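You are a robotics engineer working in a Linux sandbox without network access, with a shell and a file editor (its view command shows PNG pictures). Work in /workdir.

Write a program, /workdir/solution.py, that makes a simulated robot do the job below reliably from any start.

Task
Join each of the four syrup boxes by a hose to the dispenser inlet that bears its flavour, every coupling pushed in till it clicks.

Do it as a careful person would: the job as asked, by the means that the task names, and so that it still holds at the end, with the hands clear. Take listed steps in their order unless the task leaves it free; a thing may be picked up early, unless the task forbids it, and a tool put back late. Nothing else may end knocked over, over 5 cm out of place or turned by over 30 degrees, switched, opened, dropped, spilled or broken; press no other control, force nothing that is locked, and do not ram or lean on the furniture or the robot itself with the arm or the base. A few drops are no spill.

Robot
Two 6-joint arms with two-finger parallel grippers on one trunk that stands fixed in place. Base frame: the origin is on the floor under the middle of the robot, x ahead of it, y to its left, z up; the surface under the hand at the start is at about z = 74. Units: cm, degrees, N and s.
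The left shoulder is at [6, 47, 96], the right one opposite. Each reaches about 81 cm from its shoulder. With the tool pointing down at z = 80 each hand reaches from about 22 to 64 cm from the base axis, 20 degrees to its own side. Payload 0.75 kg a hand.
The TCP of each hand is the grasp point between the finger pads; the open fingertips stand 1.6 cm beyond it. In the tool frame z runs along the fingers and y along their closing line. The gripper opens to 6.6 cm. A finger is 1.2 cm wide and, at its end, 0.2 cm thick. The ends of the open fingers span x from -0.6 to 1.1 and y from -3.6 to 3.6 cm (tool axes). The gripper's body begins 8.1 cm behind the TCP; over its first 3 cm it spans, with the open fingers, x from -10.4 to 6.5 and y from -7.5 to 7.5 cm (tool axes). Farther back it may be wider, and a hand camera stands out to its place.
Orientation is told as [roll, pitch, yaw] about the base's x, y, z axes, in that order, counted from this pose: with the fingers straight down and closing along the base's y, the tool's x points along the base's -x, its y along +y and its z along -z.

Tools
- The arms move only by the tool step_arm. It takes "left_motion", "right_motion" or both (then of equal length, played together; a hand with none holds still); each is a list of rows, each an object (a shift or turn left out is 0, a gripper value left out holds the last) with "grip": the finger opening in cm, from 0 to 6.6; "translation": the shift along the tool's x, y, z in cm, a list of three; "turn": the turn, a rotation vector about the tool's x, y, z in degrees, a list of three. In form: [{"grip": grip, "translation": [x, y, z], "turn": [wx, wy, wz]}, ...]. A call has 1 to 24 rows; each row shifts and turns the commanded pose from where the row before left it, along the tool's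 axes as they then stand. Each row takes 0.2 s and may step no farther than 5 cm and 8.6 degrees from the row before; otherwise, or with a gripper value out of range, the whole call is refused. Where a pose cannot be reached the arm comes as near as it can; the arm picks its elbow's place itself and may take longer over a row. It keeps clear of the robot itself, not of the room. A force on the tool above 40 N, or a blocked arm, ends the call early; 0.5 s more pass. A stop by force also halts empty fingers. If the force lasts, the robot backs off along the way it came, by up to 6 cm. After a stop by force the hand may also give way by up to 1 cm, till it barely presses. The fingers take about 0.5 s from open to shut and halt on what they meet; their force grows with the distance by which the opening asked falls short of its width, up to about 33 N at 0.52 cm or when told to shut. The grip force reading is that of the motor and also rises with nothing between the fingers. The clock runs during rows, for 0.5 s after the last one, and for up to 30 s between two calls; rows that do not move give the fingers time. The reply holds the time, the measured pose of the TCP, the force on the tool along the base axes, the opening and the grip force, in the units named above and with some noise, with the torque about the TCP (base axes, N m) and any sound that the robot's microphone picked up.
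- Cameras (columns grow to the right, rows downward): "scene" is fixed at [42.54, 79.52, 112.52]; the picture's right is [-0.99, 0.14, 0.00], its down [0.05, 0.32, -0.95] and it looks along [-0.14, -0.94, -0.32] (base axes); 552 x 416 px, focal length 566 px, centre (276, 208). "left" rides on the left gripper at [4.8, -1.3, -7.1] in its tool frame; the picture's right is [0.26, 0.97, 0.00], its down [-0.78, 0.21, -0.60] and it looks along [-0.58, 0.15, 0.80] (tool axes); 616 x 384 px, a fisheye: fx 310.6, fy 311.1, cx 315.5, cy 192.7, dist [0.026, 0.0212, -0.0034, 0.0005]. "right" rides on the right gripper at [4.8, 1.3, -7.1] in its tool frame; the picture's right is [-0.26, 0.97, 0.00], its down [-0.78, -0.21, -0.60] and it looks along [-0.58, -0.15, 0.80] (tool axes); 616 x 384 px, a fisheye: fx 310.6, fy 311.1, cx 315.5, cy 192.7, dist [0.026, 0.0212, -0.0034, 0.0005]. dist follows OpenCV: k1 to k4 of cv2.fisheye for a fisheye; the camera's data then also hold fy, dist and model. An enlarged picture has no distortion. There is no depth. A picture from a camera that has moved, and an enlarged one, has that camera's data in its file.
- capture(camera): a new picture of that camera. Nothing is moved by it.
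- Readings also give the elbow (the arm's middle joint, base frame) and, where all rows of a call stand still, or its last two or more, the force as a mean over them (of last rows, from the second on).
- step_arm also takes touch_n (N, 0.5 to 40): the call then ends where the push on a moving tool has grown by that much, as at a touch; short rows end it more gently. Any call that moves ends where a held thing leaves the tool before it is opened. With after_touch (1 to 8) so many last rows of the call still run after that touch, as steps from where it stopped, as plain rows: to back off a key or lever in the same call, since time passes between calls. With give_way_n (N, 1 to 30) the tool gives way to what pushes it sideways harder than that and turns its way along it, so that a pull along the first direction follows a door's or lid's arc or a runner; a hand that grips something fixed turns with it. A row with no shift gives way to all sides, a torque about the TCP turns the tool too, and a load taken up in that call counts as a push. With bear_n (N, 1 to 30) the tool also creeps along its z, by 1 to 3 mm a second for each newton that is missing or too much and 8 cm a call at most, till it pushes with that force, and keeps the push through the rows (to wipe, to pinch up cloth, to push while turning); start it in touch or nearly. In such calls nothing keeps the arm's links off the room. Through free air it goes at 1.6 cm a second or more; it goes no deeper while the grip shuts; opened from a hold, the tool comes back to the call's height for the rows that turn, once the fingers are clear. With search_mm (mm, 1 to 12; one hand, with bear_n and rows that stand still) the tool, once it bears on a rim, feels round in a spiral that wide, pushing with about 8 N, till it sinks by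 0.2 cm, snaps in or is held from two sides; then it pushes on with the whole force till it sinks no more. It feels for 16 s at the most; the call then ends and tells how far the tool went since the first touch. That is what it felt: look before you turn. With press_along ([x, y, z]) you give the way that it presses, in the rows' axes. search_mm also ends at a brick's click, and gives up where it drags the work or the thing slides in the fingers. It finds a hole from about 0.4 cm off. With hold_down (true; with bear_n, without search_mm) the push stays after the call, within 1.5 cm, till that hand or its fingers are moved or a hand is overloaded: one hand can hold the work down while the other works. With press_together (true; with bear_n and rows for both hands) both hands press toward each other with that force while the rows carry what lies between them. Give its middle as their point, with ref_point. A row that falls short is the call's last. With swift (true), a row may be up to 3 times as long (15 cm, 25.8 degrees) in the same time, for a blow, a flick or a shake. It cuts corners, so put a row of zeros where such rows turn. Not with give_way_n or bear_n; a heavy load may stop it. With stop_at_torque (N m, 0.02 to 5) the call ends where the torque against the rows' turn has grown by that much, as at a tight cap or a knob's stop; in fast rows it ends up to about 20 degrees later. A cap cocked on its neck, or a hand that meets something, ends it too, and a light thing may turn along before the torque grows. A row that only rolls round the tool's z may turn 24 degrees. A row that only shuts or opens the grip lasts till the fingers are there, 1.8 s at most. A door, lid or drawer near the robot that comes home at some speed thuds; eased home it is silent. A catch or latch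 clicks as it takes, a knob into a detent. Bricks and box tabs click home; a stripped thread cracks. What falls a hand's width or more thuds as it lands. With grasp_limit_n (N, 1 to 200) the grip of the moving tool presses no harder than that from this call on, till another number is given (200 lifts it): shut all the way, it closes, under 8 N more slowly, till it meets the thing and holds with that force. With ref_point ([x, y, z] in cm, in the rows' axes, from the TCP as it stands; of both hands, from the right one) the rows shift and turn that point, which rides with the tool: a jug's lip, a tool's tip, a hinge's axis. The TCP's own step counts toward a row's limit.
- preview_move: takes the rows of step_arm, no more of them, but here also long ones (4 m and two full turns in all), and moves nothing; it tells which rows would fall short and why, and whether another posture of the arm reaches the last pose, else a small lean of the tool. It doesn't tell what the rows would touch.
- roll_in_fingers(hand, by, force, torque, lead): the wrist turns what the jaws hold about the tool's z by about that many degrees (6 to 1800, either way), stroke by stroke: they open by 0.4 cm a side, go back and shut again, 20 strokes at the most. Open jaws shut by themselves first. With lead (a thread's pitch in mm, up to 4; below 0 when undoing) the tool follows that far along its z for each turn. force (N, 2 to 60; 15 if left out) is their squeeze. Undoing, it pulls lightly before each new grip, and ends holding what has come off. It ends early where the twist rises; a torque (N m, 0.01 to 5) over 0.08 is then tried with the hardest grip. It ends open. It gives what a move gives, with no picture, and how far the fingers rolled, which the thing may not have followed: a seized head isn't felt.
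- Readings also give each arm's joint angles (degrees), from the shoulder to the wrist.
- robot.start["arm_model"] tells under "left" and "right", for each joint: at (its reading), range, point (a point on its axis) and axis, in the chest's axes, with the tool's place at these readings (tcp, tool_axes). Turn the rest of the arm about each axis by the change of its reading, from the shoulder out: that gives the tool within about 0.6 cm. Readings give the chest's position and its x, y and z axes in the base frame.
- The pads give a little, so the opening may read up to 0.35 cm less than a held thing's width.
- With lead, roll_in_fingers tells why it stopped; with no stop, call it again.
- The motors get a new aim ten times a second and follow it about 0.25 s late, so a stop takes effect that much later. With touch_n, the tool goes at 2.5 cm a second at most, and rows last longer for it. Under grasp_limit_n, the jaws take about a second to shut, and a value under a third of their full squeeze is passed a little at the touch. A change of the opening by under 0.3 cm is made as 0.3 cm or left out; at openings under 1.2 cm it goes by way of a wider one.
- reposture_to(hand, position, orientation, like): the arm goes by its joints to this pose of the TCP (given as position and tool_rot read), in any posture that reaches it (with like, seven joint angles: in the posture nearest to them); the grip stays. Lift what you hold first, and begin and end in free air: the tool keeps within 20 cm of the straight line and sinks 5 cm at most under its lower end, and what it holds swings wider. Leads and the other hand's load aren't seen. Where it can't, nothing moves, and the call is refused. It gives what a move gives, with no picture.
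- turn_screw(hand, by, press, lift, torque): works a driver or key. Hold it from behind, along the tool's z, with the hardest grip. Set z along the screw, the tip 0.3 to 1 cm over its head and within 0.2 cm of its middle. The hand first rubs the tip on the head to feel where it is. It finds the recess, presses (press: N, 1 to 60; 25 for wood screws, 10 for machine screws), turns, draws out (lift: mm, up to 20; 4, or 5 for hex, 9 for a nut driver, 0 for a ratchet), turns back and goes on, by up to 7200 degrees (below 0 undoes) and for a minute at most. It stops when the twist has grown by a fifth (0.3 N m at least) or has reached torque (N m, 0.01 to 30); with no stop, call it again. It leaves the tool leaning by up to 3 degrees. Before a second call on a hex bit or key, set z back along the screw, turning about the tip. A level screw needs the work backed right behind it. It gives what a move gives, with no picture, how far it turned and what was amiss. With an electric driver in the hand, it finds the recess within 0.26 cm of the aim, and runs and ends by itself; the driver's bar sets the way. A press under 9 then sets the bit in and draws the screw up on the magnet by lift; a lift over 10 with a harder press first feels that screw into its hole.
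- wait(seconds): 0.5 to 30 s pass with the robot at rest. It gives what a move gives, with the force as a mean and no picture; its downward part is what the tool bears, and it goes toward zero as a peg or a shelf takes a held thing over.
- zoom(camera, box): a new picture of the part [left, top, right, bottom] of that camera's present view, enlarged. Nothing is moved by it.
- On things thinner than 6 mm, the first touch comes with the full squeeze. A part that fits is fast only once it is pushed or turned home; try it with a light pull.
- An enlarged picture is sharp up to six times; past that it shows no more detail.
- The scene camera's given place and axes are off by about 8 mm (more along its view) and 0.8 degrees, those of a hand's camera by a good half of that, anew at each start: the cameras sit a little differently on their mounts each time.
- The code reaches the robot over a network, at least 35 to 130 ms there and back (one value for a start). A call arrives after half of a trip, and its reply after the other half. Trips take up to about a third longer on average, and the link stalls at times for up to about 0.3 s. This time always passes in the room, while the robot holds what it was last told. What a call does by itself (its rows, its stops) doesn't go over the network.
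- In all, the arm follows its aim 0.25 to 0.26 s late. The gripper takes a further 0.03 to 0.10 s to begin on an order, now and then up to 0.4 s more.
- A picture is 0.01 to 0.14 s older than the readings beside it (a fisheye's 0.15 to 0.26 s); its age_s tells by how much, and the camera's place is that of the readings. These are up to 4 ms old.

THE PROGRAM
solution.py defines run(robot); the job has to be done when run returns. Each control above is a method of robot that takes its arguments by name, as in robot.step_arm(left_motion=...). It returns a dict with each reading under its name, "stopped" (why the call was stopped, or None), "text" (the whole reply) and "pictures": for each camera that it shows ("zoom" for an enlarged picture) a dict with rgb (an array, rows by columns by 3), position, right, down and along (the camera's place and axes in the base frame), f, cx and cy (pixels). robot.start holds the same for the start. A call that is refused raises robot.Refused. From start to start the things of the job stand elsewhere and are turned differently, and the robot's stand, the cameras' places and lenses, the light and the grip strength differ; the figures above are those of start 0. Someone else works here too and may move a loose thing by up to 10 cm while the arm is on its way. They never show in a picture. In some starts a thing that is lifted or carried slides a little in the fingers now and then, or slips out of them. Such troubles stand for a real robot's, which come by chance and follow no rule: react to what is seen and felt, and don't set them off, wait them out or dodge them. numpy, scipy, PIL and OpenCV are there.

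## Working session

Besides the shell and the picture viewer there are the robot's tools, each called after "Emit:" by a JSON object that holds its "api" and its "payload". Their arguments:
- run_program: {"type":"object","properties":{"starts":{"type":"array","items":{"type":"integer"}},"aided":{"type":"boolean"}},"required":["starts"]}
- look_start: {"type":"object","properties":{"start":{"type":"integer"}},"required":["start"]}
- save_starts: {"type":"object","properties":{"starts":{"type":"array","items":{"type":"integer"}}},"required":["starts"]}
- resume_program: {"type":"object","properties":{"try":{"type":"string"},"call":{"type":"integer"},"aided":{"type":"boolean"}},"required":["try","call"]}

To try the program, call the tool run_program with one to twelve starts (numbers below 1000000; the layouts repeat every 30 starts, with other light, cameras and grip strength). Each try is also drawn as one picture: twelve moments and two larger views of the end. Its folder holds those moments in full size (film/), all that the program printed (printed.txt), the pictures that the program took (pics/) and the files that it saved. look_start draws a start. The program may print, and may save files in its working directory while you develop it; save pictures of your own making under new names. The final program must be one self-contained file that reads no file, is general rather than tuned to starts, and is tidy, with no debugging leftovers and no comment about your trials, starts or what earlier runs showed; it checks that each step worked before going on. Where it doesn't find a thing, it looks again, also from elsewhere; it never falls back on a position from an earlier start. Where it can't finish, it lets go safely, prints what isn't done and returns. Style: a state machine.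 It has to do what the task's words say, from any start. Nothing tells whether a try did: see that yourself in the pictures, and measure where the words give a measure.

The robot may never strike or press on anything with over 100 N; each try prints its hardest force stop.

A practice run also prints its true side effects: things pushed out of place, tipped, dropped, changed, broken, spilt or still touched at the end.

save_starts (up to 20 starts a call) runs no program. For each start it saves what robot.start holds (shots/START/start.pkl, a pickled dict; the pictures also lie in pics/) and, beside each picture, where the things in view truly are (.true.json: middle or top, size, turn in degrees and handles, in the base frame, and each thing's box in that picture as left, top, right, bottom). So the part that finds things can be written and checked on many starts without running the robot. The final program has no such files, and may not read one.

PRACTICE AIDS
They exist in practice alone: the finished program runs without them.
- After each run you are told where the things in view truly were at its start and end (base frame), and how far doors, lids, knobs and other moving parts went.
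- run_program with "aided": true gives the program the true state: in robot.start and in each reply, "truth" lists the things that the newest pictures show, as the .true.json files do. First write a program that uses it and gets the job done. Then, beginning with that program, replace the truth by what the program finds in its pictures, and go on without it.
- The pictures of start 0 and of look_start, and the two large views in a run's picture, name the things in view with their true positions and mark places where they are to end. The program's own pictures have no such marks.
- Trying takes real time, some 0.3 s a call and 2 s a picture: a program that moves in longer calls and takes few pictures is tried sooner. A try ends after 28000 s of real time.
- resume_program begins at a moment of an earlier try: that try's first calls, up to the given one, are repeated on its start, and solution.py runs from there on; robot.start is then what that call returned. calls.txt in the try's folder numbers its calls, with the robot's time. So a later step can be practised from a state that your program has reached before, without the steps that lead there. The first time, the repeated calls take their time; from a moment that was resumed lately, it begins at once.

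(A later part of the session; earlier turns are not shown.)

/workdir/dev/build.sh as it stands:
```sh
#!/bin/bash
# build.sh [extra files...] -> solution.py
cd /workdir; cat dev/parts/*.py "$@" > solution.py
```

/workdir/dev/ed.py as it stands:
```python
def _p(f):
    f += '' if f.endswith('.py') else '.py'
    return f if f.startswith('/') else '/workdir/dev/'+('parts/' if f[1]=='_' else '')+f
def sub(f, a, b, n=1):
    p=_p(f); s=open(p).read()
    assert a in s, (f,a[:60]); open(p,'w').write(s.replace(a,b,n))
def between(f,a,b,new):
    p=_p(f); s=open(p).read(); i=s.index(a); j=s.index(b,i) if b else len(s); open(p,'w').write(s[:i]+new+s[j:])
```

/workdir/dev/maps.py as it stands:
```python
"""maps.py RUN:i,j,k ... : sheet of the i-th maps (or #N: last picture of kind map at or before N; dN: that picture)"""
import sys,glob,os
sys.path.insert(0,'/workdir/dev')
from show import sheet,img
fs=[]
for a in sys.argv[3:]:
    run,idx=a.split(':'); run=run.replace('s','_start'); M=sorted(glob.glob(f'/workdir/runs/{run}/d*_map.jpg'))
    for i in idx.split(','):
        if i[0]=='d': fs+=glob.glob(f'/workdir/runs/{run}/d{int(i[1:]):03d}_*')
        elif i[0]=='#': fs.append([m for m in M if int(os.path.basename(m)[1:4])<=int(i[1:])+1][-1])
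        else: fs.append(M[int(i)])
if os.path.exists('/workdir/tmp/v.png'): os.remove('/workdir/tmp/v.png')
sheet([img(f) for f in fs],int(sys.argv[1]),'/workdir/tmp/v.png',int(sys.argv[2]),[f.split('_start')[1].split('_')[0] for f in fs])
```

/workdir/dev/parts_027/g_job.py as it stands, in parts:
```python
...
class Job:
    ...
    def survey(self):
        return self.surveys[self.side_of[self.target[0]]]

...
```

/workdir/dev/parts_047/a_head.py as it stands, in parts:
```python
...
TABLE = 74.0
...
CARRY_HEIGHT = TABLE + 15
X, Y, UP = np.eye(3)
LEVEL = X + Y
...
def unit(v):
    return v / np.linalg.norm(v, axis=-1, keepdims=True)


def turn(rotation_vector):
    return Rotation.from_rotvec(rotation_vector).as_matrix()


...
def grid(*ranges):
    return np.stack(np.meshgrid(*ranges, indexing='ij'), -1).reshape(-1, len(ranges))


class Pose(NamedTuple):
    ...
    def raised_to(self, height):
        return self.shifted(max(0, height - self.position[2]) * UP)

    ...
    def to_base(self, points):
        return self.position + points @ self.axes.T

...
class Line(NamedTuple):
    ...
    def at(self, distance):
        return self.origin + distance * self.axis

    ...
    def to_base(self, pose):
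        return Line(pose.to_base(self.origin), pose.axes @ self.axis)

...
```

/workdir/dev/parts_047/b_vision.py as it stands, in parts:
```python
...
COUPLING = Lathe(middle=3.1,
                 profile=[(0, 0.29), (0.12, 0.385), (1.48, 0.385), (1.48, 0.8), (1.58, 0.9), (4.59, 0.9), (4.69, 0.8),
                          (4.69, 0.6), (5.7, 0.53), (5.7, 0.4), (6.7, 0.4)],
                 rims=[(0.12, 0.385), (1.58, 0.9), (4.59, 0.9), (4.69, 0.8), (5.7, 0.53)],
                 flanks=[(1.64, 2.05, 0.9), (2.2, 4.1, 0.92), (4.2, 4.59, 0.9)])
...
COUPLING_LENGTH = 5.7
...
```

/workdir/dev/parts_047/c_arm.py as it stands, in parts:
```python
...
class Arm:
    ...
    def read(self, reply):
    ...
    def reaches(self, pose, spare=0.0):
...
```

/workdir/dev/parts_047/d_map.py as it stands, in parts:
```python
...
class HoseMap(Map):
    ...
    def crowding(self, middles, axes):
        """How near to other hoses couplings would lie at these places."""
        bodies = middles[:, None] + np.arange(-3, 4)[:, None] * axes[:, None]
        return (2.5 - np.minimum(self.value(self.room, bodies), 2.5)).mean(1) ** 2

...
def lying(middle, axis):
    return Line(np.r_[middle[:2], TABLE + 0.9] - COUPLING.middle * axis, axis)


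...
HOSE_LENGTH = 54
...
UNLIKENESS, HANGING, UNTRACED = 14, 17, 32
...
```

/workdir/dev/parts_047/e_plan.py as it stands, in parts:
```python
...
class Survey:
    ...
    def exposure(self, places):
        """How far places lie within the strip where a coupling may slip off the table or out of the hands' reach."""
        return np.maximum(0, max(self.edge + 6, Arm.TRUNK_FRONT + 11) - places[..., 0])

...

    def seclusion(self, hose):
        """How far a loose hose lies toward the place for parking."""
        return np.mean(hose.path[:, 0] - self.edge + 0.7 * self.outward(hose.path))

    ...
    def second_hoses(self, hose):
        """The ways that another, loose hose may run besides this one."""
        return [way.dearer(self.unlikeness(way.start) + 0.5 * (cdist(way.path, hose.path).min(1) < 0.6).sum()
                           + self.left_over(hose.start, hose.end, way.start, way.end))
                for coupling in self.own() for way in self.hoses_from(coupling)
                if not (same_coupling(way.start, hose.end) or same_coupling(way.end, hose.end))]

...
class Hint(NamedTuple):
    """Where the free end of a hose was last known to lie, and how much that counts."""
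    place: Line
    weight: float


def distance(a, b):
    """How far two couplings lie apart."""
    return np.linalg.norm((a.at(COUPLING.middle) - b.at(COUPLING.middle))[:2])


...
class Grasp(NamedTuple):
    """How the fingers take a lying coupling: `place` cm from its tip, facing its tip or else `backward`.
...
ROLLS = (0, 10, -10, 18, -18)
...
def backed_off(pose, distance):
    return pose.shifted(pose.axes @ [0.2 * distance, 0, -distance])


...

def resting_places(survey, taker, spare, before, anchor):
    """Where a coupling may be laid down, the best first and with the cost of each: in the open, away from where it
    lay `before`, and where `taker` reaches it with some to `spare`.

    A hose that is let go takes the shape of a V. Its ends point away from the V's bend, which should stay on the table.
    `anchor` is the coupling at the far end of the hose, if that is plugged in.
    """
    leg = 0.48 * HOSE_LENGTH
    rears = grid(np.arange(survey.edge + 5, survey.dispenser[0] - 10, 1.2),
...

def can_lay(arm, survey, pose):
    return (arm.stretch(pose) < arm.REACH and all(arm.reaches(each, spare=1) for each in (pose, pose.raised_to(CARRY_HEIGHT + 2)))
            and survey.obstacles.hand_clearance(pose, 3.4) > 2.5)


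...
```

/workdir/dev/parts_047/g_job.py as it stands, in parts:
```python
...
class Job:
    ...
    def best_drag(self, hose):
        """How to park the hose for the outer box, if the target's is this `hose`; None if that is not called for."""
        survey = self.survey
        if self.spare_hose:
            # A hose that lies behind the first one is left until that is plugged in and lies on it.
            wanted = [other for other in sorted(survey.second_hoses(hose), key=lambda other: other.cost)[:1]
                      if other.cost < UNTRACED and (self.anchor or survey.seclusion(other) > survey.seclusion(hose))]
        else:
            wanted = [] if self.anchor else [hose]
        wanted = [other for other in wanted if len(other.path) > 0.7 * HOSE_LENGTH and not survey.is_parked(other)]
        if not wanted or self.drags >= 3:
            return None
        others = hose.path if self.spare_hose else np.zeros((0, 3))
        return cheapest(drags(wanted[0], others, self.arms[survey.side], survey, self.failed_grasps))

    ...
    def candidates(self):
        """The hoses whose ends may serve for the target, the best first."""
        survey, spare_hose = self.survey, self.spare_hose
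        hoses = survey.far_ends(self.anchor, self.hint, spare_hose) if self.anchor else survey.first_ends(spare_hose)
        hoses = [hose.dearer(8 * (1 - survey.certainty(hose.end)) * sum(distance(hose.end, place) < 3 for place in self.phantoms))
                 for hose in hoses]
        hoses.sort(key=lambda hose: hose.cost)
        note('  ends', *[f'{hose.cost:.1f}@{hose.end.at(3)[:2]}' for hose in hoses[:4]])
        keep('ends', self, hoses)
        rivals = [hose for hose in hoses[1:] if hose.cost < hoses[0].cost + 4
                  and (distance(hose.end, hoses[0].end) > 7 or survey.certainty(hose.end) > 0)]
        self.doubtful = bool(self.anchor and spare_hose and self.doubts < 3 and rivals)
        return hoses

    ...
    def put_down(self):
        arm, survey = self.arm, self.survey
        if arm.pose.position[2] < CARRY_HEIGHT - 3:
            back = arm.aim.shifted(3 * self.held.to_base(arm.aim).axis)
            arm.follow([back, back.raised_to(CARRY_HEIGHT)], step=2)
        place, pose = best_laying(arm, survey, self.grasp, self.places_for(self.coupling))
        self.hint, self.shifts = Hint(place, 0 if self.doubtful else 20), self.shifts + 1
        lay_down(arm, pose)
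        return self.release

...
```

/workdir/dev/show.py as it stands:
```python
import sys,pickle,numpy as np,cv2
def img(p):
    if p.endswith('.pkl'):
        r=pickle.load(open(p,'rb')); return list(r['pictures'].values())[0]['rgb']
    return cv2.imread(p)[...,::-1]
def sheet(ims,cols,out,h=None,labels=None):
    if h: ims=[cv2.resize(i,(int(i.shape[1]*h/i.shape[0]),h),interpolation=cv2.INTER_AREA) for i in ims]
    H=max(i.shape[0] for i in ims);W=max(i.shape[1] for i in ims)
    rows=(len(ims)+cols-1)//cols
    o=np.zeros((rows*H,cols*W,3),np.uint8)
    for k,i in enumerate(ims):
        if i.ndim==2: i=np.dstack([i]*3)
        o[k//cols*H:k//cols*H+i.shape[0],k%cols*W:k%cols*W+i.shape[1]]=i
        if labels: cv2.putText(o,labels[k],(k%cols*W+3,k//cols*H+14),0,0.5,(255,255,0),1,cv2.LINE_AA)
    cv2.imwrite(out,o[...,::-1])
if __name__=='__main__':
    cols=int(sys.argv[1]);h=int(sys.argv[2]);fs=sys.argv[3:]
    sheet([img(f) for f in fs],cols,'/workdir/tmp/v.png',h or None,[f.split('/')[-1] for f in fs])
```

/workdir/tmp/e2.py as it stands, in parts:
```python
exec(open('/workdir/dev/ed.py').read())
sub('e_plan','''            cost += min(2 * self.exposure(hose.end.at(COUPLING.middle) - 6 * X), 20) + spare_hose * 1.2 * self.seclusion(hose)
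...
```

```bash
cd /workdir; export OMP_NUM_THREADS=1 OPENBLAS_NUM_THREADS=1; python3 - <<'E'
exec(open('/workdir/dev/ed.py').read())
between('e_plan','def resting_places','def can_lay','''def is_ready(taker, place):
    """Whether a hand can take a coupling that lies here in the way that plugging calls for."""
    return any(taker.reaches(pose, spare=1.5) and taker.reaches(backed_off(pose, 5).raised_to(CARRY_HEIGHT), spare=1.5)
               for pose in (Grasp(roll=roll).pose(place) for roll in ROLLS[:3]))


def resting_places(survey, taker, spare, before, anchor):
    """Where a coupling may be laid down, the best first and with the cost of each: in the open, away from where it
    lay `before`, and where `taker` reaches it with some to `spare`.

    A hose that is let go takes the shape of a V. Its ends point away from the V's bend, which should stay on the table.
    `anchor` is the coupling at the far end of the hose, if that is plugged in.
    """
    leg = 0.48 * HOSE_LENGTH
    rears = grid(np.arange(survey.edge + 5, survey.dispenser[0] - 10, 1.2),
                 survey.dispenser[1] + survey.side * np.arange(-18, 50, 1.2), [TABLE + 0.9])
    start = (before if anchor is None else anchor).at(COUPLING_LENGTH) * LEVEL + (TABLE + 0.9) * UP
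    bends = start + leg * unit((before if anchor is None else anchor).axis * LEVEL)
    for _ in range(30):
        bends = bends if anchor is None else start + leg * unit(bends - start)
        bends = rears + leg * unit(bends - rears)
    # A loop in the bend turns the free end farther from the plugged one.
    loop = 0 if anchor is None else 0.25 * np.clip((rears - start)[:, 1:2] / 10, -1, 1)
    axes = unit(bends - rears + loop * np.cross(UP, bends - rears))
    middles = rears - (COUPLING_LENGTH - COUPLING.middle) * axes
    costs = 1.2 * survey.map.crowding(middles, axes) + 0.3 * np.maximum(0, survey.edge - bends[:, 0]) ** 2
    costs += 0.05 * np.abs(np.linalg.norm((middles - before.at(COUPLING.middle)) * LEVEL, axis=1) - 8)
    costs += 2 * survey.exposure(middles - X) + 0.15 * survey.exposure(middles - 8 * X)
    if anchor is not None:
        costs += np.maximum(0, np.linalg.norm(rears - start, axis=1) - 1.6 * leg) ** 2
    # A coupling that is let go swings a little; the hand may lean toward its shoulder.
    swings = [axes @ turn(swing * UP) for swing in np.radians([-14, 14])]
    wrists = [[middles + along * swung + aside * np.cross(UP, swung) + above * UP
               for roll in (15, -15) for along, aside, above in [Grasp(roll=roll).pose(lying(0 * X, X)).to_base(taker.wrist) - TABLE * UP]]
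              for swung in swings]
    stretches = np.linalg.norm(wrists - taker.shoulder, axis=3).min(1).max(0)
    costs += 0.3 * np.maximum(0, stretches + spare - taker.REACH) ** 2 + 3
    for i in np.argsort(costs)[:250]:
        costs[i] -= 1.5 * sum(is_ready(taker, lying(middles[i] + axes[i], swung[i])) for swung in swings)
    return [(costs[i], lying(middles[i], axes[i])) for i in np.argsort(costs)]


''')
sub('e_plan','''    def seclusion(self, hose):''','''    def is_slipping(self, hose):
        """Whether so much of a loose hose hangs over the edge that it will not stay."""
        return np.mean(hose.path[:, 0] < self.edge) > 0.25

    def seclusion(self, hose):''')
between('g_job','''        if self.spare_hose:
            # A hose''','''        wanted = [other for other in wanted if len''','''        if not self.anchor and (not self.spare_hose or survey.is_slipping(hose)):
            wanted, others = [hose], np.zeros((0, 3))
        else:
            # A hose that lies behind the first one is left until that is plugged in and lies on it.
            wanted = [other for other in sorted(survey.second_hoses(hose), key=lambda other: other.cost)[:int(self.spare_hose)]
                      if other.cost < UNTRACED and (self.anchor or survey.seclusion(other) > survey.seclusion(hose))]
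            others = hose.path
''')
sub('g_job','''        others = hose.path if self.spare_hose else np.zeros((0, 3))
''','')
sub('g_job','''        self.doubtful = bool(self.anchor and spare_hose and self.doubts < 3 and rivals)''','''        known = hoses and self.hint and self.hint.weight == SURE and distance(self.hint.place, hoses[0].end) < 4.5
        self.doubtful = bool(self.anchor and spare_hose and self.doubts < 3 and rivals and not known)''')
sub('g_job','Hint(place, 0 if self.doubtful else 20)','Hint(place, 0 if self.doubtful else SURE)')
sub('e_plan','''    weight: float

''','''    weight: float


SURE = 20

''')
E
dev/build.sh dev/dbg.py; sed -n 1,30p dev/sim.py | cut -c1-160; (time python3 dev/sim.py t48 2,4,7,11.1 2>&1 | tail -12) 2>&1 | cut -c1-250
```

```text
"""Runs the real state machine on my own hose model, with drawn maps.  sim.py NAME cases... [k=v]"""
exec(open('/workdir/dev/ev.py').read())
import traceback, shutil
OPT = dict(slip=0.02, trouble=1, rounds=30)
R = None
def note(*a): R.log.append(' '.join(fmt(x) for x in a))

class Shot:
    def __init__(self, eye):
        w = R.w; self.eye, self.axes = eye, np.eye(3)
        self.hoses = [(w.nodes(i), w.coupling(i, 0), w.coupling(i, 1)) for i in range(w.count)]
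    def ray(self, p): return -UP

def smooth(P):
    from scipy.interpolate import CubicSpline
    return CubicSpline(np.arange(len(P)), P)(np.arange(0, len(P) - .99, 1 / 4))

def draw_map(self, pictures, low, high, height):
    self.low, self.height = np.array(low[:2]), height; shot, w = pictures[-1], R.w; eye = shot.eye
    size = ((np.array(high[:2]) - self.low) / self.CELL).astype(int); self.points = self.point(np.indices(size).T + 0.5); K = 2
    im = np.full((size[1] * K, size[0] * K, 3), (140, 130, 90), 'u1')
    grow = lambda p: (eye[2] - height) / np.maximum(eye[2] - np.asarray(p)[..., 2:], 5)
    px = lambda p: np.round((((eye + (np.asarray(p) - eye) * grow(p))[..., :2] - self.low) / self.CELL * K - 0.5) * 8).astype('i4')
    def poly(P, col): cv2.fillConvexPoly(im, px(np.array(P)), col, cv2.LINE_AA, 3)
    def bar(a, b, r, col):
        A, B = px(a).astype(float), px(b).astype(float); d = B - A; n = np.array([-d[1], d[0]]) / (np.hypot(*d) + 1e-6); s = r * grow(a)[0] / self.CELL * K * 8
        if np.hypot(*d) < 0.8 * np.linalg.norm(a - b) / self.CELL * K * 8: cv2.circle(im, A.astype('i4'), int(0.8 * s), col, -1, cv2.LINE_AA, 3)
        d = d / (np.hypot(*d) + 1e-6) * 5
        cv2.fillConvexPoly(im, np.array([A + n * s - d, B + n * s + d, B - n * s + d, A - n * s - d]).astype('i4'), col, cv2.LINE_AA, 3)
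    segs = []

real	4m13.754s
user	7m26.400s
sys	0m1.928s
```

```bash
cd /workdir; export OMP_NUM_THREADS=1 OPENBLAS_NUM_THREADS=1; python3 dev/sr.py t48 all | cut -c1-330
```

```text
t48 ok 3/4 steps 22.8 time 114 {'guard': 2, 'slip': 2} {'drag': 9, 'fetch': 17, 'shift': 23, '!go_t:coudoeopewhe': 1, '!choo:clewhicouend': 1, '?': 1, '!draw:hoscau': 5, '!pick:helthileftoo': 4, '!put_:helthileftoo': 2, '!pick:finholwhathe': 1}
2.1 ok 0:gb L drag|gb L|mb R drag|mb R|4:gi L fetch|gi L shift|gi R|mi R|8:lb L|li L fetch|li R|!go_t:coudoeopewhe|li L fetch|12:li R|pb R|pi R fetch|pi R
4.1 ok guard 0:mb R drag|mb R|gb L|mi R fetch|4:mi L|!choo:clewhicouend|gi L drag ?|gi L|8:pb R|pi R fetch|pi L|lb L|12:li L fetch|!draw:hoscau|li L fetch|li L fetch|!draw:hoscau|li L fetch|!draw:hoscau|16:li L fetch|!draw:hoscau|li L
7.1 BAD guard slip 0:mb R drag|mb R|gb L drag|gb L|4:mi R fetch|!draw:hoscau|mi R fetch|mi R shift|mi R shift|8:mi R shift|mi R shift|mi R shift|!pick:helthileftoo|mi R shift|12:mi R shift|mi R shift|!put_:helthileftoo|mi R shift|!pick:helthileftoo|mi R shift|16:mi R shift|mi R shift|mi R shift|!pick:helthileftoo|mi R shift|20:m
11.1 ok slip 0:mb R drag|!pick:finholwhathe|mb R drag|mb R|gb L drag|4:gb L|mi R shift|mi L|gi L fetch|8:gi L|!pick:helthileftoo|gi L|pb R|pi R fetch|12:pi R|lb L|li L
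```

Emit:
{"api": "run_program", "payload": {"starts": [62,40,43,44,46,49,50,52]}}

```text
start 62: the program ran to its end; ended at 1000 s after 652 calls; force stops 0; side effects: sl hose1 a on the floor; picture: runs/048_start62/film.png
truly, at the start (base frame, cm): syrup hose middle [22.4, 23.3, 73.7]; hose coupling middle [24.6, 8.3, 75.1], turned -5.0 degrees; hose coupling middle [27.5, 8.3, 74.9], turned 22.0 degrees; syrup hose middle [41.8, 23.4, 74.5]; hose coupling middle [40.3, 7.4, 74.9], turned 5.0 degrees; hose coupling middle [44.4, 7.8, 74.9], turned -177.0 degrees; syrup hose middle [27.9, -35.7, 74.5]; hose coupling middle [28.0, -19.9, 74.9], turned -14.0 degrees; hose coupling middle [32.0, -20.3, 74.9], turned 177.0 degrees; syrup hose middle [45.3, -29.2, 74.5]; hose coupling middle [39.0, -14.3, 74.9], turned -166.0 degrees; hose coupling middle [44.0, -13.5, 74.9], turned -163.0 degrees; drip mat middle [38.3, -4.4, 74.2], turned -94.0 degrees; grape syrup box middle [62.1, 15.2, 79.7], turned -90.0 degrees; syrup dispenser middle [62.9, -5.0, 89.0], turned -90.0 degrees; mint syrup box middle [61.4, -23.5, 79.7], turned -90.0 degrees
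truly, at the end (base frame, cm): syrup hose middle [19.6, 8.3, 3.4]; hose coupling middle [6.1, 19.4, 5.5], turned 33.0 degrees; syrup hose middle [35.2, 3.2, 77.4]; hose coupling middle [49.2, 15.3, 78.2], turned 93.0 degrees; hose coupling middle [49.9, -7.5, 78.2], turned 89.0 degrees; syrup hose middle [35.7, -10.0, 77.4]; hose coupling middle [48.3, -23.5, 78.2], turned -71.0 degrees; hose coupling middle [49.9, 2.5, 78.2], turned 92.0 degrees; syrup hose middle [42.4, -50.1, 74.5]; hose coupling middle [41.2, -34.5, 74.9], turned -11.0 degrees; hose coupling middle [45.1, -34.3, 74.9], turned 180.0 degrees; peach syrup box middle [61.9, -42.1, 79.7], turned -103.0 degrees; lemon syrup box middle [61.9, 29.3, 79.7], turned -91.0 degrees; mint syrup box middle [61.4, -23.5, 79.7], turned -90.0 degrees
rounds 100 setbacks 10 plugged 4
Not done: no coupling has clicked into the lemon box.
Not done: no coupling has clicked into the lemon inlet.
Not done: no coupling has clicked into the peach box.
Not done: no coupling has clicked into the peach inlet.

start 40: the program ran to its end; ended at 1348 s after 926 calls; force stops 0; side effects: none; picture: runs/048_start40/film.png
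truly, at the start (base frame, cm): syrup hose middle [23.5, 16.7, 74.5]; hose coupling middle [21.3, 0.8, 74.9], turned -178.0 degrees; hose coupling middle [27.6, 1.1, 74.9], turned -180.0 degrees; syrup hose middle [37.2, 19.4, 74.5]; hose coupling middle [34.0, 3.6, 74.9], turned 179.0 degrees; hose coupling middle [40.4, 3.6, 74.9], turned 177.0 degrees; syrup hose middle [25.1, -42.8, 74.7]; hose coupling middle [22.8, -26.5, 74.9], turned -2.0 degrees; hose coupling middle [29.4, -27.7, 74.9], turned -1.0 degrees; syrup hose middle [32.8, -36.8, 74.7]; hose coupling middle [33.5, -21.0, 74.9], turned -18.0 degrees; hose coupling middle [39.9, -21.9, 74.9], turned 164.0 degrees; mint syrup box middle [57.9, -30.0, 79.7], turned -90.0 degrees; peach syrup box middle [57.9, -43.5, 79.7], turned -90.0 degrees; syrup dispenser middle [57.9, -10.0, 89.0], turned -90.0 degrees; drip mat middle [35.6, -10.0, 74.2], turned -91.0 degrees
truly, at the end (base frame, cm): syrup hose middle [29.7, 0.7, 76.0]; hose coupling middle [44.9, -12.4, 78.2], turned 91.0 degrees; hose coupling middle [43.8, 10.0, 78.2], turned 95.0 degrees; syrup hose middle [24.1, 7.2, 75.7]; hose coupling middle [39.6, 15.0, 78.1], turned 142.0 degrees; syrup hose middle [29.5, -53.5, 74.5]; hose coupling middle [21.4, -36.9, 74.9], turned -164.0 degrees; hose coupling middle [39.9, -39.7, 74.9], turned 163.0 degrees; syrup hose middle [30.6, -16.3, 76.2]; hose coupling middle [44.9, -2.5, 78.2], turned -86.0 degrees; hose coupling middle [44.9, -30.0, 78.2], turned -86.0 degrees; lemon syrup box middle [48.4, 24.7, 79.7], turned -42.0 degrees; peach syrup box middle [57.9, -43.5, 79.7], turned -90.0 degrees; mint syrup box middle [57.9, -30.0, 79.7], turned -90.0 degrees; drip mat middle [35.6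, -10.1, 74.2], turned -91.0 degrees
rounds 100 setbacks 10 plugged 4
Not done: no coupling has clicked into the lemon box.
Not done: no coupling has clicked into the lemon inlet.
Not done: no coupling has clicked into the peach box.
Not done: no coupling has clicked into the peach inlet.

start 43: the program ran to its end; ended at 1282 s after 948 calls; force stops 0; side effects: none; picture: runs/048_start43/film.png
truly, at the start (base frame, cm): syrup hose middle [26.3, 17.8, 74.5]; hose coupling middle [23.9, 1.8, 74.9], turned -179.0 degrees; hose coupling middle [30.3, 2.1, 74.9], turned 180.0 degrees; syrup hose middle [38.6, 19.1, 74.5]; hose coupling middle [34.1, 3.6, 74.9], turned 174.0 degrees; hose coupling middle [40.5, 3.1, 74.9], turned 172.0 degrees; syrup hose middle [32.6, -40.4, 74.7]; hose coupling middle [24.1, -26.2, 74.9], turned 24.0 degrees; hose coupling middle [30.0, -25.1, 74.9], turned -50.0 degrees; syrup hose middle [40.0, -37.4, 74.7]; hose coupling middle [36.4, -22.4, 74.9], turned 177.0 degrees; hose coupling middle [42.7, -20.9, 74.9], turned -179.0 degrees; peach syrup box middle [54.7, -42.9, 79.7], turned -91.0 degrees; mint syrup box middle [57.9, -30.0, 79.7], turned -90.0 degrees; drip mat middle [33.3, -10.0, 74.2], turned -81.0 degrees; syrup dispenser middle [57.9, -10.0, 89.0], turned -90.0 degrees
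truly, at the end (base frame, cm): syrup hose middle [31.8, -1.1, 76.6]; hose coupling middle [44.9, 9.9, 78.2], turned -91.0 degrees; hose coupling middle [44.9, -12.5, 78.2], turned -97.0 degrees; syrup hose middle [29.6, 7.0, 77.4]; hose coupling middle [41.0, 23.8, 78.2], turned 93.0 degrees; hose coupling middle [44.9, -7.5, 78.2], turned -89.0 degrees; syrup hose middle [22.9, -28.6, 71.5]; hose coupling middle [13.8, -24.6, 50.4], turned -130.0 degrees; hose coupling middle [41.6, -42.6, 78.2], turned -95.0 degrees; syrup hose middle [31.0, -18.6, 76.8]; hose coupling middle [44.9, -2.6, 78.2], turned 89.0 degrees; hose coupling middle [44.8, -30.0, 78.2], turned 74.0 degrees; peach syrup box middle [54.7, -42.9, 79.7], turned -91.0 degrees; lemon syrup box middle [54.0, 23.8, 79.7], turned -90.0 degrees; mint syrup box middle [57.9, -30.0, 79.7], turned -90.0 degrees; drip mat middle [33.6, -10.3, 74.2], turned -82.0 degrees
rounds 100 setbacks 10 plugged 7
Not done: no coupling has clicked into the peach inlet.

start 44: the program ran to its end; ended at 1030 s after 772 calls; force stops 1, the hardest at 40 N; side effects: none; picture: runs/048_start44/film.png
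truly, at the start (base frame, cm): syrup hose middle [32.7, 28.4, 74.8]; hose coupling middle [28.6, 13.8, 74.9], turned 180.0 degrees; hose coupling middle [34.1, 11.5, 75.0], turned -151.0 degrees; syrup hose middle [37.8, 24.6, 74.5]; hose coupling middle [41.7, 8.9, 74.9], turned 25.0 degrees; hose coupling middle [47.4, 11.7, 74.9], turned -156.0 degrees; syrup hose middle [33.8, -31.3, 74.7]; hose coupling middle [27.4, -16.8, 74.9], turned 13.0 degrees; hose coupling middle [32.9, -15.0, 74.9], turned 13.0 degrees; syrup hose middle [41.8, -29.2, 74.5]; hose coupling middle [40.1, -13.2, 74.9], turned 177.0 degrees; hose coupling middle [46.4, -13.7, 74.9], turned 173.0 degrees; grape syrup box middle [62.9, 20.0, 79.7], turned -90.0 degrees; lemon syrup box middle [61.6, 33.0, 79.7], turned -92.0 degrees; drip mat middle [40.3, -1.2, 74.2], turned -90.0 degrees; syrup dispenser middle [62.9, 0.0, 89.0], turned -90.0 degrees
truly, at the end (base frame, cm): syrup hose middle [38.2, 45.7, 74.7]; hose coupling middle [37.1, 32.0, 75.0], turned 175.0 degrees; hose coupling middle [40.3, 29.1, 75.0], turned 63.0 degrees; syrup hose middle [36.4, 8.9, 77.3]; hose coupling middle [49.9, 20.1, 78.2], turned -92.0 degrees; hose coupling middle [49.8, -2.4, 78.2], turned 89.0 degrees; syrup hose middle [36.1, -5.9, 77.1]; hose coupling middle [49.9, -20.6, 78.2], turned 87.0 degrees; hose coupling middle [49.9, 7.5, 78.2], turned 90.0 degrees; syrup hose middle [25.5, -31.4, 75.4]; hose coupling middle [39.8, -30.4, 75.3], turned -75.0 degrees; hose coupling middle [40.8, -34.9, 78.1], turned -75.0 degrees; peach syrup box middle [53.9, -35.0, 79.7], turned -90.0 degrees; lemon syrup box middle [61.6, 33.0, 79.7], turned -92.0 degrees
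rounds 100 setbacks 10 plugged 5
Not done: no coupling has clicked into the lemon box.
Not done: no coupling has clicked into the lemon inlet.
Not done: no coupling has clicked into the peach inlet.

start 46: the program ran to its end; ended at 1504 s after 1171 calls; force stops 0; side effects: none; picture: runs/048_start46/film.png
truly, at the start (base frame, cm): syrup hose middle [40.8, 33.4, 74.7]; hose coupling middle [34.3, 18.5, 74.9], turned 167.0 degrees; hose coupling middle [40.0, 17.4, 74.9], turned 167.0 degrees; syrup hose middle [47.1, 34.1, 74.6]; hose coupling middle [47.0, 17.9, 74.9], turned 8.0 degrees; hose coupling middle [53.1, 19.3, 74.9], turned 12.0 degrees; syrup hose middle [39.4, -25.8, 74.6]; hose coupling middle [33.2, -10.8, 74.9], turned 11.0 degrees; hose coupling middle [39.5, -9.8, 74.9], turned 13.0 degrees; syrup hose middle [46.1, -23.8, 74.7]; hose coupling middle [45.4, -8.1, 74.9], turned 171.0 degrees; hose coupling middle [50.8, -8.2, 74.9], turned 172.0 degrees; drip mat middle [42.8, 4.1, 74.2], turned -97.0 degrees; syrup dispenser middle [67.9, 5.0, 89.0], turned -90.0 degrees
truly, at the end (base frame, cm): syrup hose middle [41.7, 13.9, 76.6]; hose coupling middle [54.8, 25.0, 78.2], turned -94.0 degrees; hose coupling middle [54.8, 2.6, 78.2], turned -101.0 degrees; syrup hose middle [43.6, 21.7, 76.8]; hose coupling middle [55.0, 38.0, 78.2], turned 119.0 degrees; hose coupling middle [54.8, 7.5, 78.2], turned 93.0 degrees; syrup hose middle [41.4, -15.7, 77.3]; hose coupling middle [54.8, -28.5, 78.2], turned -71.0 degrees; hose coupling middle [54.8, -2.5, 78.2], turned 88.0 degrees; syrup hose middle [39.5, -1.0, 76.0]; hose coupling middle [54.8, 12.5, 78.2], turned 88.0 degrees; hose coupling middle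 [52.5, -15.6, 78.2], turned 89.0 degrees; lemon syrup box middle [66.8, 43.6, 79.7], turned -64.0 degrees
rounds 23 setbacks 1 plugged 8

start 49: the program ran to its end; ended at 540 s after 429 calls; force stops 0; side effects: none; picture: runs/048_start49/film.png
truly, at the start (base frame, cm): syrup hose middle [31.4, 28.2, 74.5]; hose coupling middle [24.3, 13.8, 74.9], turned 162.0 degrees; hose coupling middle [30.5, 12.1, 74.9], turned 166.0 degrees; syrup hose middle [39.8, 26.3, 74.7]; hose coupling middle [36.4, 10.6, 74.9], turned -3.0 degrees; hose coupling middle [42.3, 10.5, 74.9], turned -3.0 degrees; syrup hose middle [25.0, -27.5, 74.5]; hose coupling middle [20.9, -11.9, 74.9], turned -177.0 degrees; hose coupling middle [27.2, -11.6, 74.9], turned -179.0 degrees; syrup hose middle [40.9, -29.7, 74.5]; hose coupling middle [34.1, -15.8, 74.9], turned -156.0 degrees; hose coupling middle [39.9, -13.1, 74.9], turned -158.0 degrees; mint syrup box middle [57.9, -20.0, 79.7], turned -90.0 degrees; peach syrup box middle [55.0, -33.6, 79.7], turned -87.0 degrees; drip mat middle [35.1, 1.3, 74.2], turned -90.0 degrees; syrup dispenser middle [57.9, 0.0, 89.0], turned -90.0 degrees
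truly, at the end (base frame, cm): syrup hose middle [31.0, 46.8, 74.5]; hose coupling middle [26.5, 30.7, 74.9], turned 177.0 degrees; hose coupling middle [35.1, 31.2, 74.9], turned -179.0 degrees; syrup hose middle [28.7, 22.0, 75.3]; hose coupling middle [44.8, 20.0, 78.2], turned 91.0 degrees; hose coupling middle [39.1, 12.0, 74.9], turned -142.0 degrees; syrup hose middle [24.1, -20.1, 67.7]; hose coupling middle [44.9, -20.0, 78.2], turned -86.0 degrees; syrup hose middle [36.0, -46.2, 74.5]; hose coupling middle [33.5, -30.6, 74.9], turned -167.0 degrees; hose coupling middle [38.1, -30.4, 74.9], turned -166.0 degrees; peach syrup box middle [55.0, -33.6, 79.7], turned -87.0 degrees; lemon syrup box middle [55.9, 36.0, 79.7], turned -73.0 degrees; grape syrup box middle [57.9, 20.0, 79.7], turned -90.0 degrees; mint syrup box middle [58.0, -20.0, 79.7], turned -90.0 degrees
rounds 100 setbacks 10 plugged 2
Not done: no coupling has clicked into the lemon box.
Not done: no coupling has clicked into the lemon inlet.
Not done: no coupling has clicked into the grape inlet.
Not done: no coupling has clicked into the mint inlet.
Not done: no coupling has clicked into the peach box.
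Not done: no coupling has clicked into the peach inlet.

start 50: the program ran to its end; ended at 1308 s after 977 calls; force stops 0; side effects: sl hose1 a on the floor; sl hose1 b on the floor; picture: runs/048_start50/film.png
truly, at the start (base frame, cm): syrup hose middle [29.5, 35.7, 75.0]; hose coupling middle [28.2, 20.6, 74.9], turned 3.0 degrees; hose coupling middle [32.1, 19.2, 75.0], turned -34.0 degrees; syrup hose middle [31.6, 34.0, 74.7]; hose coupling middle [38.7, 20.2, 74.9], turned 39.0 degrees; hose coupling middle [42.3, 22.0, 74.9], turned 31.0 degrees; syrup hose middle [33.2, -26.1, 74.5]; hose coupling middle [29.3, -10.5, 74.9], turned -178.0 degrees; hose coupling middle [35.7, -10.2, 74.9], turned -179.0 degrees; syrup hose middle [44.8, -22.0, 74.5]; hose coupling middle [41.1, -6.3, 74.9], turned -179.0 degrees; hose coupling middle [47.5, -6.1, 74.9], turned -180.0 degrees; grape syrup box middle [61.5, 25.0, 79.7], turned -93.0 degrees; lemon syrup box middle [61.7, 42.0, 79.7], turned -75.0 degrees; drip mat middle [38.5, 4.7, 74.2], turned -82.0 degrees; syrup dispenser middle [62.9, 5.0, 89.0], turned -90.0 degrees
truly, at the end (base frame, cm): syrup hose middle [17.6, 15.2, 3.4]; syrup hose middle [34.4, 14.1, 76.1]; hose coupling middle [49.9, 2.5, 78.2], turned 91.0 degrees; hose coupling middle [48.5, 25.6, 78.2], turned -95.0 degrees; syrup hose middle [35.0, 1.4, 75.9]; hose coupling middle [49.9, 12.5, 78.2], turned -86.0 degrees; hose coupling middle [49.3, -11.2, 78.2], turned -100.0 degrees; syrup hose middle [35.9, -14.0, 77.4]; hose coupling middle [48.7, -28.2, 78.2], turned -102.0 degrees; hose coupling middle [49.9, -2.5, 78.2], turned 91.0 degrees; lemon syrup box middle [61.7, 42.0, 79.7], turned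 -75.0 degrees; peach syrup box middle [61.3, -31.4, 79.7], turned -104.0 degrees; grape syrup box middle [61.5, 25.0, 79.7], turned -93.0 degrees
rounds 100 setbacks 10 plugged 6
Not done: no coupling has clicked into the lemon box.
Not done: no coupling has clicked into the lemon inlet.

start 52: the program ran to its end; ended at 1359 s after 1057 calls; force stops 0; side effects: none; picture: runs/048_start52/film.png
truly, at the start (base frame, cm): syrup hose middle [40.3, 31.7, 74.5]; hose coupling middle [32.7, 17.4, 74.9], turned 162.0 degrees; hose coupling middle [38.8, 15.6, 74.9], turned 160.0 degrees; syrup hose middle [50.8, 29.9, 74.5]; hose coupling middle [45.5, 14.7, 74.9], turned 171.0 degrees; hose coupling middle [51.9, 13.8, 74.9], turned 169.0 degrees; syrup hose middle [44.3, -35.4, 74.7]; hose coupling middle [40.6, -19.7, 74.9], turned 2.0 degrees; hose coupling middle [46.9, -19.5, 74.9], turned 2.0 degrees; syrup hose middle [46.9, -27.1, 74.5]; hose coupling middle [44.0, -11.2, 74.9], turned 177.0 degrees; hose coupling middle [50.4, -11.4, 74.9], turned 178.0 degrees; drip mat middle [45.2, -0.9, 74.2], turned -84.0 degrees; grape syrup box middle [67.9, 20.0, 79.7], turned -90.0 degrees; lemon syrup box middle [67.2, 34.8, 79.7], turned -83.0 degrees; syrup dispenser middle [67.9, 0.0, 89.0], turned -90.0 degrees
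truly, at the end (base frame, cm): syrup hose middle [40.7, 8.2, 77.3]; hose coupling middle [54.9, 20.0, 78.2], turned 93.0 degrees; hose coupling middle [54.9, -2.5, 78.2], turned 89.0 degrees; syrup hose middle [41.7, 17.5, 77.3]; hose coupling middle [54.2, 33.2, 78.2], turned -96.0 degrees; hose coupling middle [54.9, 2.5, 78.2], turned 87.0 degrees; syrup hose middle [40.4, -20.4, 76.5]; hose coupling middle [54.9, -7.5, 78.2], turned 90.0 degrees; hose coupling middle [54.9, -33.5, 78.2], turned 88.0 degrees; syrup hose middle [41.1, -4.5, 77.0]; hose coupling middle [52.9, -19.2, 78.2], turned -71.0 degrees; hose coupling middle [55.0, 7.5, 78.2], turned 84.0 degrees
rounds 26 setbacks 7 plugged 8
```

```bash
cd /workdir; export OMP_NUM_THREADS=1 OPENBLAS_NUM_THREADS=1; python3 dev/sum.py 048 | cut -c1-1100; python3 dev/maps.py 4 250 048s62:0,1 048s49:0,1,2,3,4,5 048s50:0,1,2,3,4,5,6,7
```

```text
== 048_start40
 | gb m14 L TUG#3 | gb m16 L shift p2.2 | gb m10 L OK | mb m2 R OK | gi m5 L shift | gi m42 R OK | mi m11 R TUG#76 | mi m24 R shift p2.2 | mi m57 R TUG#86 | mi m49 R OK | lb m5 L OK | li m0 L TUG#131 !!draw_free hose caught #135 || EMPTY {('lemon', 'box')} #136 | lb m1 L !!carry socket not seen #146 | lb m15 L TUG#147 !!pick fingers do not hold what they should #151 | lb m12 L TUG#152 | lb m12 L p2.9 !!go_to_coupling coupling does not lie open wh #161 | lb m29 L !!go_to_coupling coupling does not lie open wh #166 | lb m14 L !!go_to_coupling coupling does not lie open wh #171 | lb m19 L !!go_to_coupling coupling does not lie open wh #176 | lb m1 L p2.9 !!go_to_coupling coupling does not lie open wh #181 | lb m30 L p2.9 !!go_to_coupling coupling does not lie open wh #186 | lb m11 L !!go_to_coupling coupling does not lie open wh #191 || PAIRS [] #195
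== 048_start43
 | gb m12 L TUG#3 | gb m16 L OK | mb m6 R TUG#28 | mb m11 R OK | gi m17 R shift | gi m27 R OK !!mi m8 choose no coupling can grasped #75 !!mi m5 choose no coupling can grasped #76 !!mi m8 choose no coupling can grasped #77 !!mi m5 choose no coupling can grasped #78 !!mi m8 choose no coupling can grasped #79 | mi m4 R TUG#80 | mi m10 R !!go_to_coupling hoses no longer lie as they d #87 | mi m18 R p2.9 OK | lb m2 L OK | li m8 L TUG#129 | li m6 R TUG#134 | li m11 R OK | pb m7 R !!go_to_coupling coupling does not lie open wh #164 | pb m2 R shift p3.3b | pb m8 R TUG#170 !!pick fingers do not hold what they should #174 | pb m11 R OK !!pi m10 choose no coupling can grasped #198 | pi m1 R p3.9 !!go_to_coupling coupling does not lie open wh #203 || PAIRS [] #207
== 048_start44
 | mb m7 R TUG#3 | mb m10 R OK | gb m1 L OK | mi m19 R shift | mi m27 L OK | gi m14 L TUG#71 | gi m10 L TUG#76 | gi m16 L shift | gi m23 L OK | pb m4 R OK | pi m8 R TUG#129 | pi m19 R shift !!pi m1 choose no coupling can grasped #139 !!pi m2 choose no coupling can grasped #140 | pi m2 R shift !!pick stopped in row 2 (right hand): force on #145 !!pi m3 choose no coupling can grasped #146 !!pi m1 choose no coupling can grasped #147 !!pi m3 choose no coupling can grasped #148 !!pi m1 choose no coupling can grasped #149 !!pi m3 choose no coupling can grasped #150 !!pi m1 choose no coupling can grasped #151 !!pi m3 choose no coupling can grasped #152 || PAIRS [] #156
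== 048_start46
 | mb m9 R shift !!go_to_coupling coupling does not lie open wh #7 | mb m3 R TUG#8 | mb m1 R OK | gb m3 L OK | mi m8 R TUG#53 | mi m38 R TUG#58 | mi m37 R TUG#63 | mi m38 R shift | mi m43 L OK | gi m4 L TUG#94 | gi m24 L shift p4.1 | gi m9 L TUG#104 | gi m32 L shift p4.1 | gi m50 L OK | pb m14 R OK | pi m10 R TUG#151 | pi m5 R TUG#156 | pi m35 R OK | lb m6 L OK(25,12) | li m19 L TUG#216 | li m42 L OK || PAIRS [] #243
== 048_start49
 | mb m16 R TUG#3 | mb m16 R OK | gb m3 L TUG#29 | gb m4 L TUG#34 | gb m4 L OK !!mi m10 choose no coupling can grasped #62 !!mi m6 choose no coupling can grasped #63 !!mi m4 choose it not clear which coupling ends hose #64 !!mi m17 choose no coupling can grasped #65 !!mi m8 choose no coupling can grasped #66 !!mi m6 choose no coupling can grasped #67 !!mi m6 choose no coupling can grasped #68 !!mi m17 choose no coupling can grasped #69 !!mi m8 choose no coupling can grasped #70 !!mi m4 choose no coupling can grasped #71 || PAIRS [] #75
== 048_start50
 | mb m5 R TUG#3 | mb m7 R !!press coupling does not click #63 | mb m3 R !!pick finger has come down on something #68 | mb m3 R p2.9 !!pick finger has come down on something #73 | mb m4 R OK | gb m3 L OK | mi m18 R shift | mi m17 L OK | gi m10 L TUG#140 | gi m30 L TUG#145 | gi m33 L TUG#150 | gi m32 L shift | gi m17 L OK | pb m4 R OK | pi m17 R p2.9 OK | lb m7 L p3.9 !!go_to_coupling coupling does not lie open wh #225 | lb m- L shift p2.2b !!go_to_coupling hoses no longer lie as they d #228 !!lb m0 choose no coupling can grasped #229 | lb m0 L shift p2.2b !!go_to_coupling hoses no longer lie as they d #232 | lb m7 L TUG#233 !!draw_free hose caught #237 | lb m- L shift p2.2b !!go_to_coupling coupling does not lie open wh #242 | lb m- L !!go_to_coupling coupling does not lie open wh #247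 || PAIRS [] #251
== 048_start52
 | mb m5 R TUG#3 | mb m11 R shift p3.3b !!go_to_coupling coupling does not lie open wh #12 | mb m4 R OK | gb m7 L TUG#31 | gb m11 L !!pick stopped in row 8 (left hand): held thin #40 | gb m13 L p2.9 OK | mi m20 R shift | mi m25 R TUG#70 | mi m16 R shift | mi m32 R TUG#80 | mi m22 L p2.9 OK | gi m15 L shift p4.1 | gi m20 R shift | gi m11 R OK | pb m1 R OK | pi m32 R OK | lb m4 L OK !!li m20 choose no hand reaches socket #200 | li m18 L TUG#201 !!li m18 choose no hand reaches socket #206 !!li m15 choose no hand reaches socket #207 !!li m19 choose no hand reaches socket #208 !!li m14 choose no hand reaches socket #209 | li m18 L p3.9 OK || PAIRS [] #237
== 048_start62
 | gb m4 L !!pick finger has come down on something #7 | gb m3 L OK | mb m9 R TUG#30 | mb m12 R OK | gi m12 L shift | gi m39 L !!carry coupling cannot plugged in as it lies  #70 | gi m3 R p2.9 !!go_to_coupling coupling does not lie open wh #75 | gi m13 R TUG#76 | gi m8 R OK | mi m17 R OK | lb m3 L shift p2.2b !!go_to_coupling hoses no longer lie as they d #122 | lb m3 R shift !!go_to_coupling coupling does not lie open wh #127 | lb m- L !!go_to_coupling coupling does not lie open wh #132 | lb m2 L !!go_to_coupling coupling does not lie open wh #137 | lb m3 L shift p3.3b !!go_to_coupling hoses no longer lie as they d #140 | lb m3 R shift !!go_to_coupling coupling does not lie open wh #145 | lb m1 L p2.9 !!go_to_coupling coupling does not lie open wh #150 || PAIRS [] #154
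```

View /workdir/tmp/v.png

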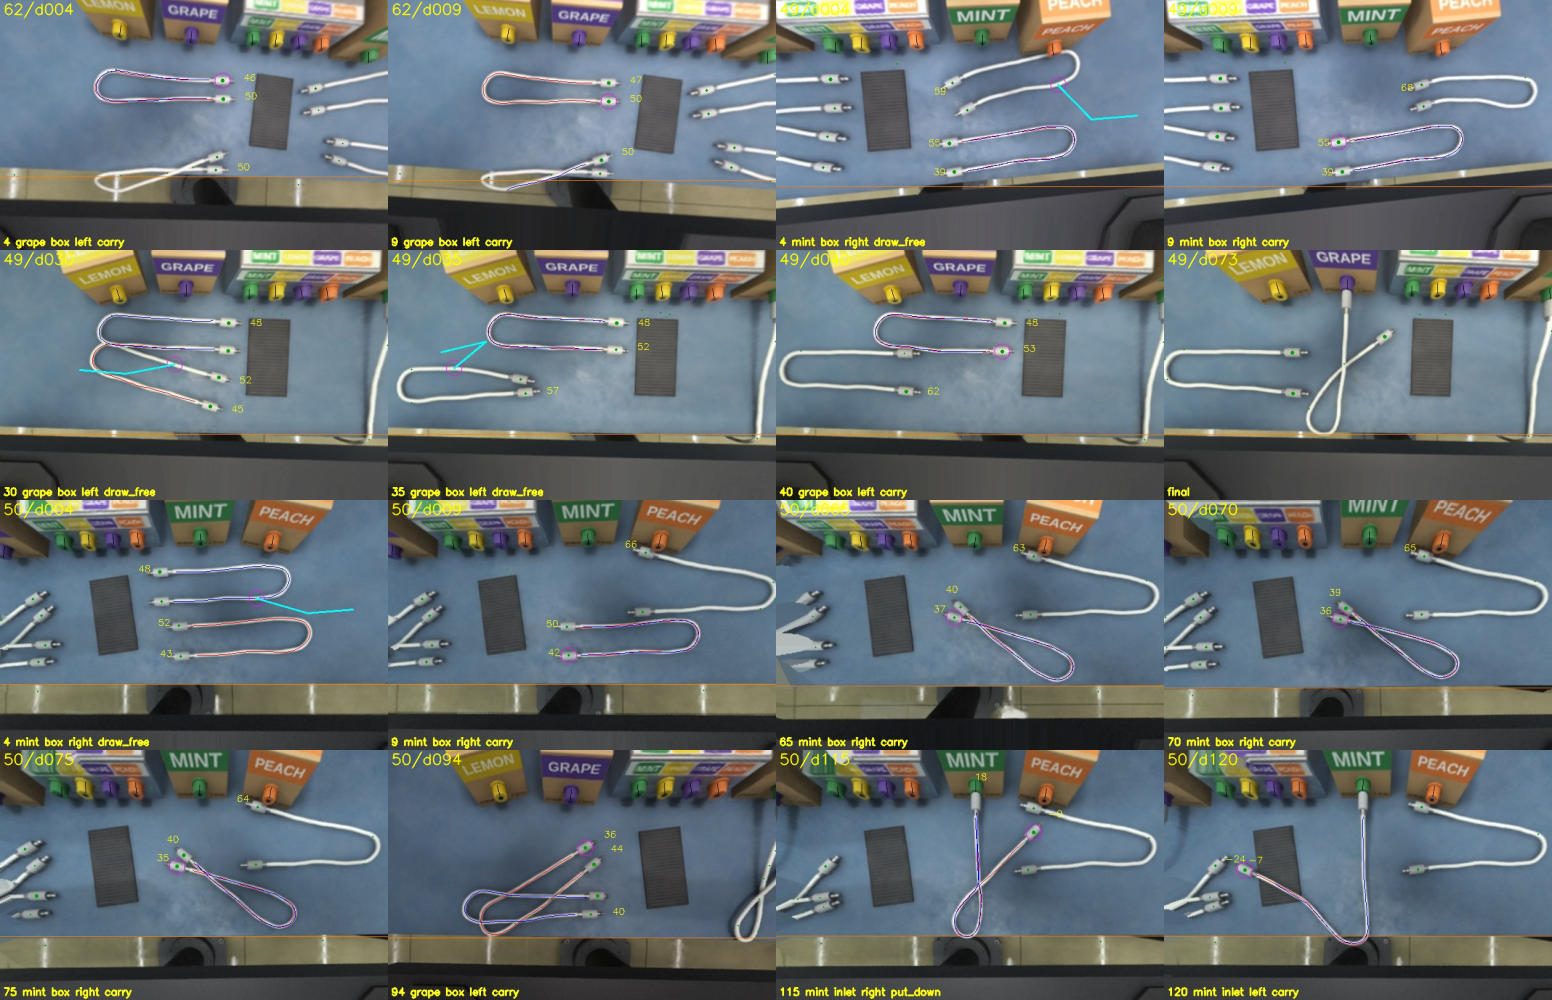

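```bash
cd /workdir; export OMP_NUM_THREADS=1 OPENBLAS_NUM_THREADS=1; python3 dev/maps.py 4 250 048s50:#140,#145,#150 048s40:#111,#131,#137,#147,#152 048s43:#160,#165,#170,#175,#199 048s44:#110,#129,#134,#141,#155; sed -n '/#13[0-7]$/p' runs/048_start40/log.txt | cut -c1-170 | head -70
```

```text
  socket L([43.79 22.93 78.34] [ 1.   -0.01  0.01]) 0.90 tip 0.82 0.03 [-0.24  0.09] #130
   stroke 12 8 1.08 0.06 [-12.6   3.    1.8] 1 #130
   stroke 12 -8 1.04 0.03 [-7.9 -4.7 -2.7] 1 #130
   stroke 12 8 1.28 0.07 [-10.1   1.9  -1.1] 1 #130
   stroke 12 -8 1.29 0.04 [-6.1 -4.9 -3.7] 2 #130
PLUGGED ('lemon', 'box') #130
[763] release #130
[766] look #130
  survey s131 #131
[778] choose #131
  ends 11.7@[43.18 25.12] 12.2@[35.16 13.39] 18.9@[-16.83  25.34] 26.5@[39.44  9.92] #131
  target ('lemon', 'inlet') {('right', 25): np.float64(0.1), ('right', 35): np.float64(0.2)} #131
  plan 0.00 left L([35.6  24.71 74.9 ] [-0.99 -0.13  0.  ]) Grasp(place=3.1, tilt=20, roll=0, opening=3, backward=False, on_hose=True, deeper=0) draw_free  #131
  judge  #131
[778] go_to_coupling #132
  above 0 0 [ 1.6 -0.8  0. ] 0.92 #132
  stretch [0. 0. 0.] 0.98 #133
[792] pick #134
  stretch [-0.    0.04  0.  ] 0.94 #134
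   down [-0.15  0.38  2.38] [-3.9  3.1  1.9] #135
   down [ 0.27 -0.09  1.95] [-0.3  1.2  2.3] #135
   down [0.14 0.05 1.48] [-0.8  0.7  1.7] #135
   down [0.17 0.13 1.  ] [ 1.8 -0.5  2.3] #135
   down [-0.05  0.02  0.43] [1.5 0.3 3.6] #135
   down [ 0.03 -0.1   0.22] [ 1.1 -0.6  3.4] #135
   down [-0.04  0.    0.08] [0.2 1.5 3.9] #135
   down [-0.02 -0.03  0.07] [-5.8  6.3 16.8] #135
  opening 0.26 #135
[805] draw_free #135
  squeeze 5.50 0.32 #135
   down 5.60 -0.75 0.32 #135
   down 5.40 -13.62 0.34 #135
   down 3.40 -13.17 0.35 #135
   down 4.20 -5.84 0.34 #135
   down 4.50 -8.91 0.36 #135
   down 4.70 -7.28 0.37 #135
   down 5.30 -8.70 0.37 #135
   down 5.30 -11.43 0.38 #135
   down 5.40 -13.70 0.58 #135
   down 4.60 -14.13 0.61 #135
   down 4.00 -14.91 0.68 #135
   down 5.00 -14.91 0.77 #135
   down 5.20 -14.32 0.78 #135
   down 3.90 -15.37 0.86 #135
   down 3.00 -12.41 0.92 #135
   down 5.50 -19.09 1.13 #135
SETBACK draw_free the hose is caught #135
[829] release #135
[832] look #135
  survey s136 #136
EMPTY {('lemon', 'box')} #136
[843] look #136
  survey s137 #137
[853] choose #137
  ends 27.9@[39.62 14.79] 29.2@[43.24  5.47] 34.4@[30.05  7.1 ] 41.2@[17.46 12.56] #137
  target ('lemon', 'box') {('left', 25): np.float64(0.0), ('left', 35): np.float64(0.0)} #137
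  plan 0.00 left L([45.84  3.97 74.9 ] [-0.87  0.5   0.  ]) Grasp(place=3.3, tilt=25, roll=18, opening=2.2, backward=False, on_hose=False, deeper=0) carry  #137
  judge  #137
```

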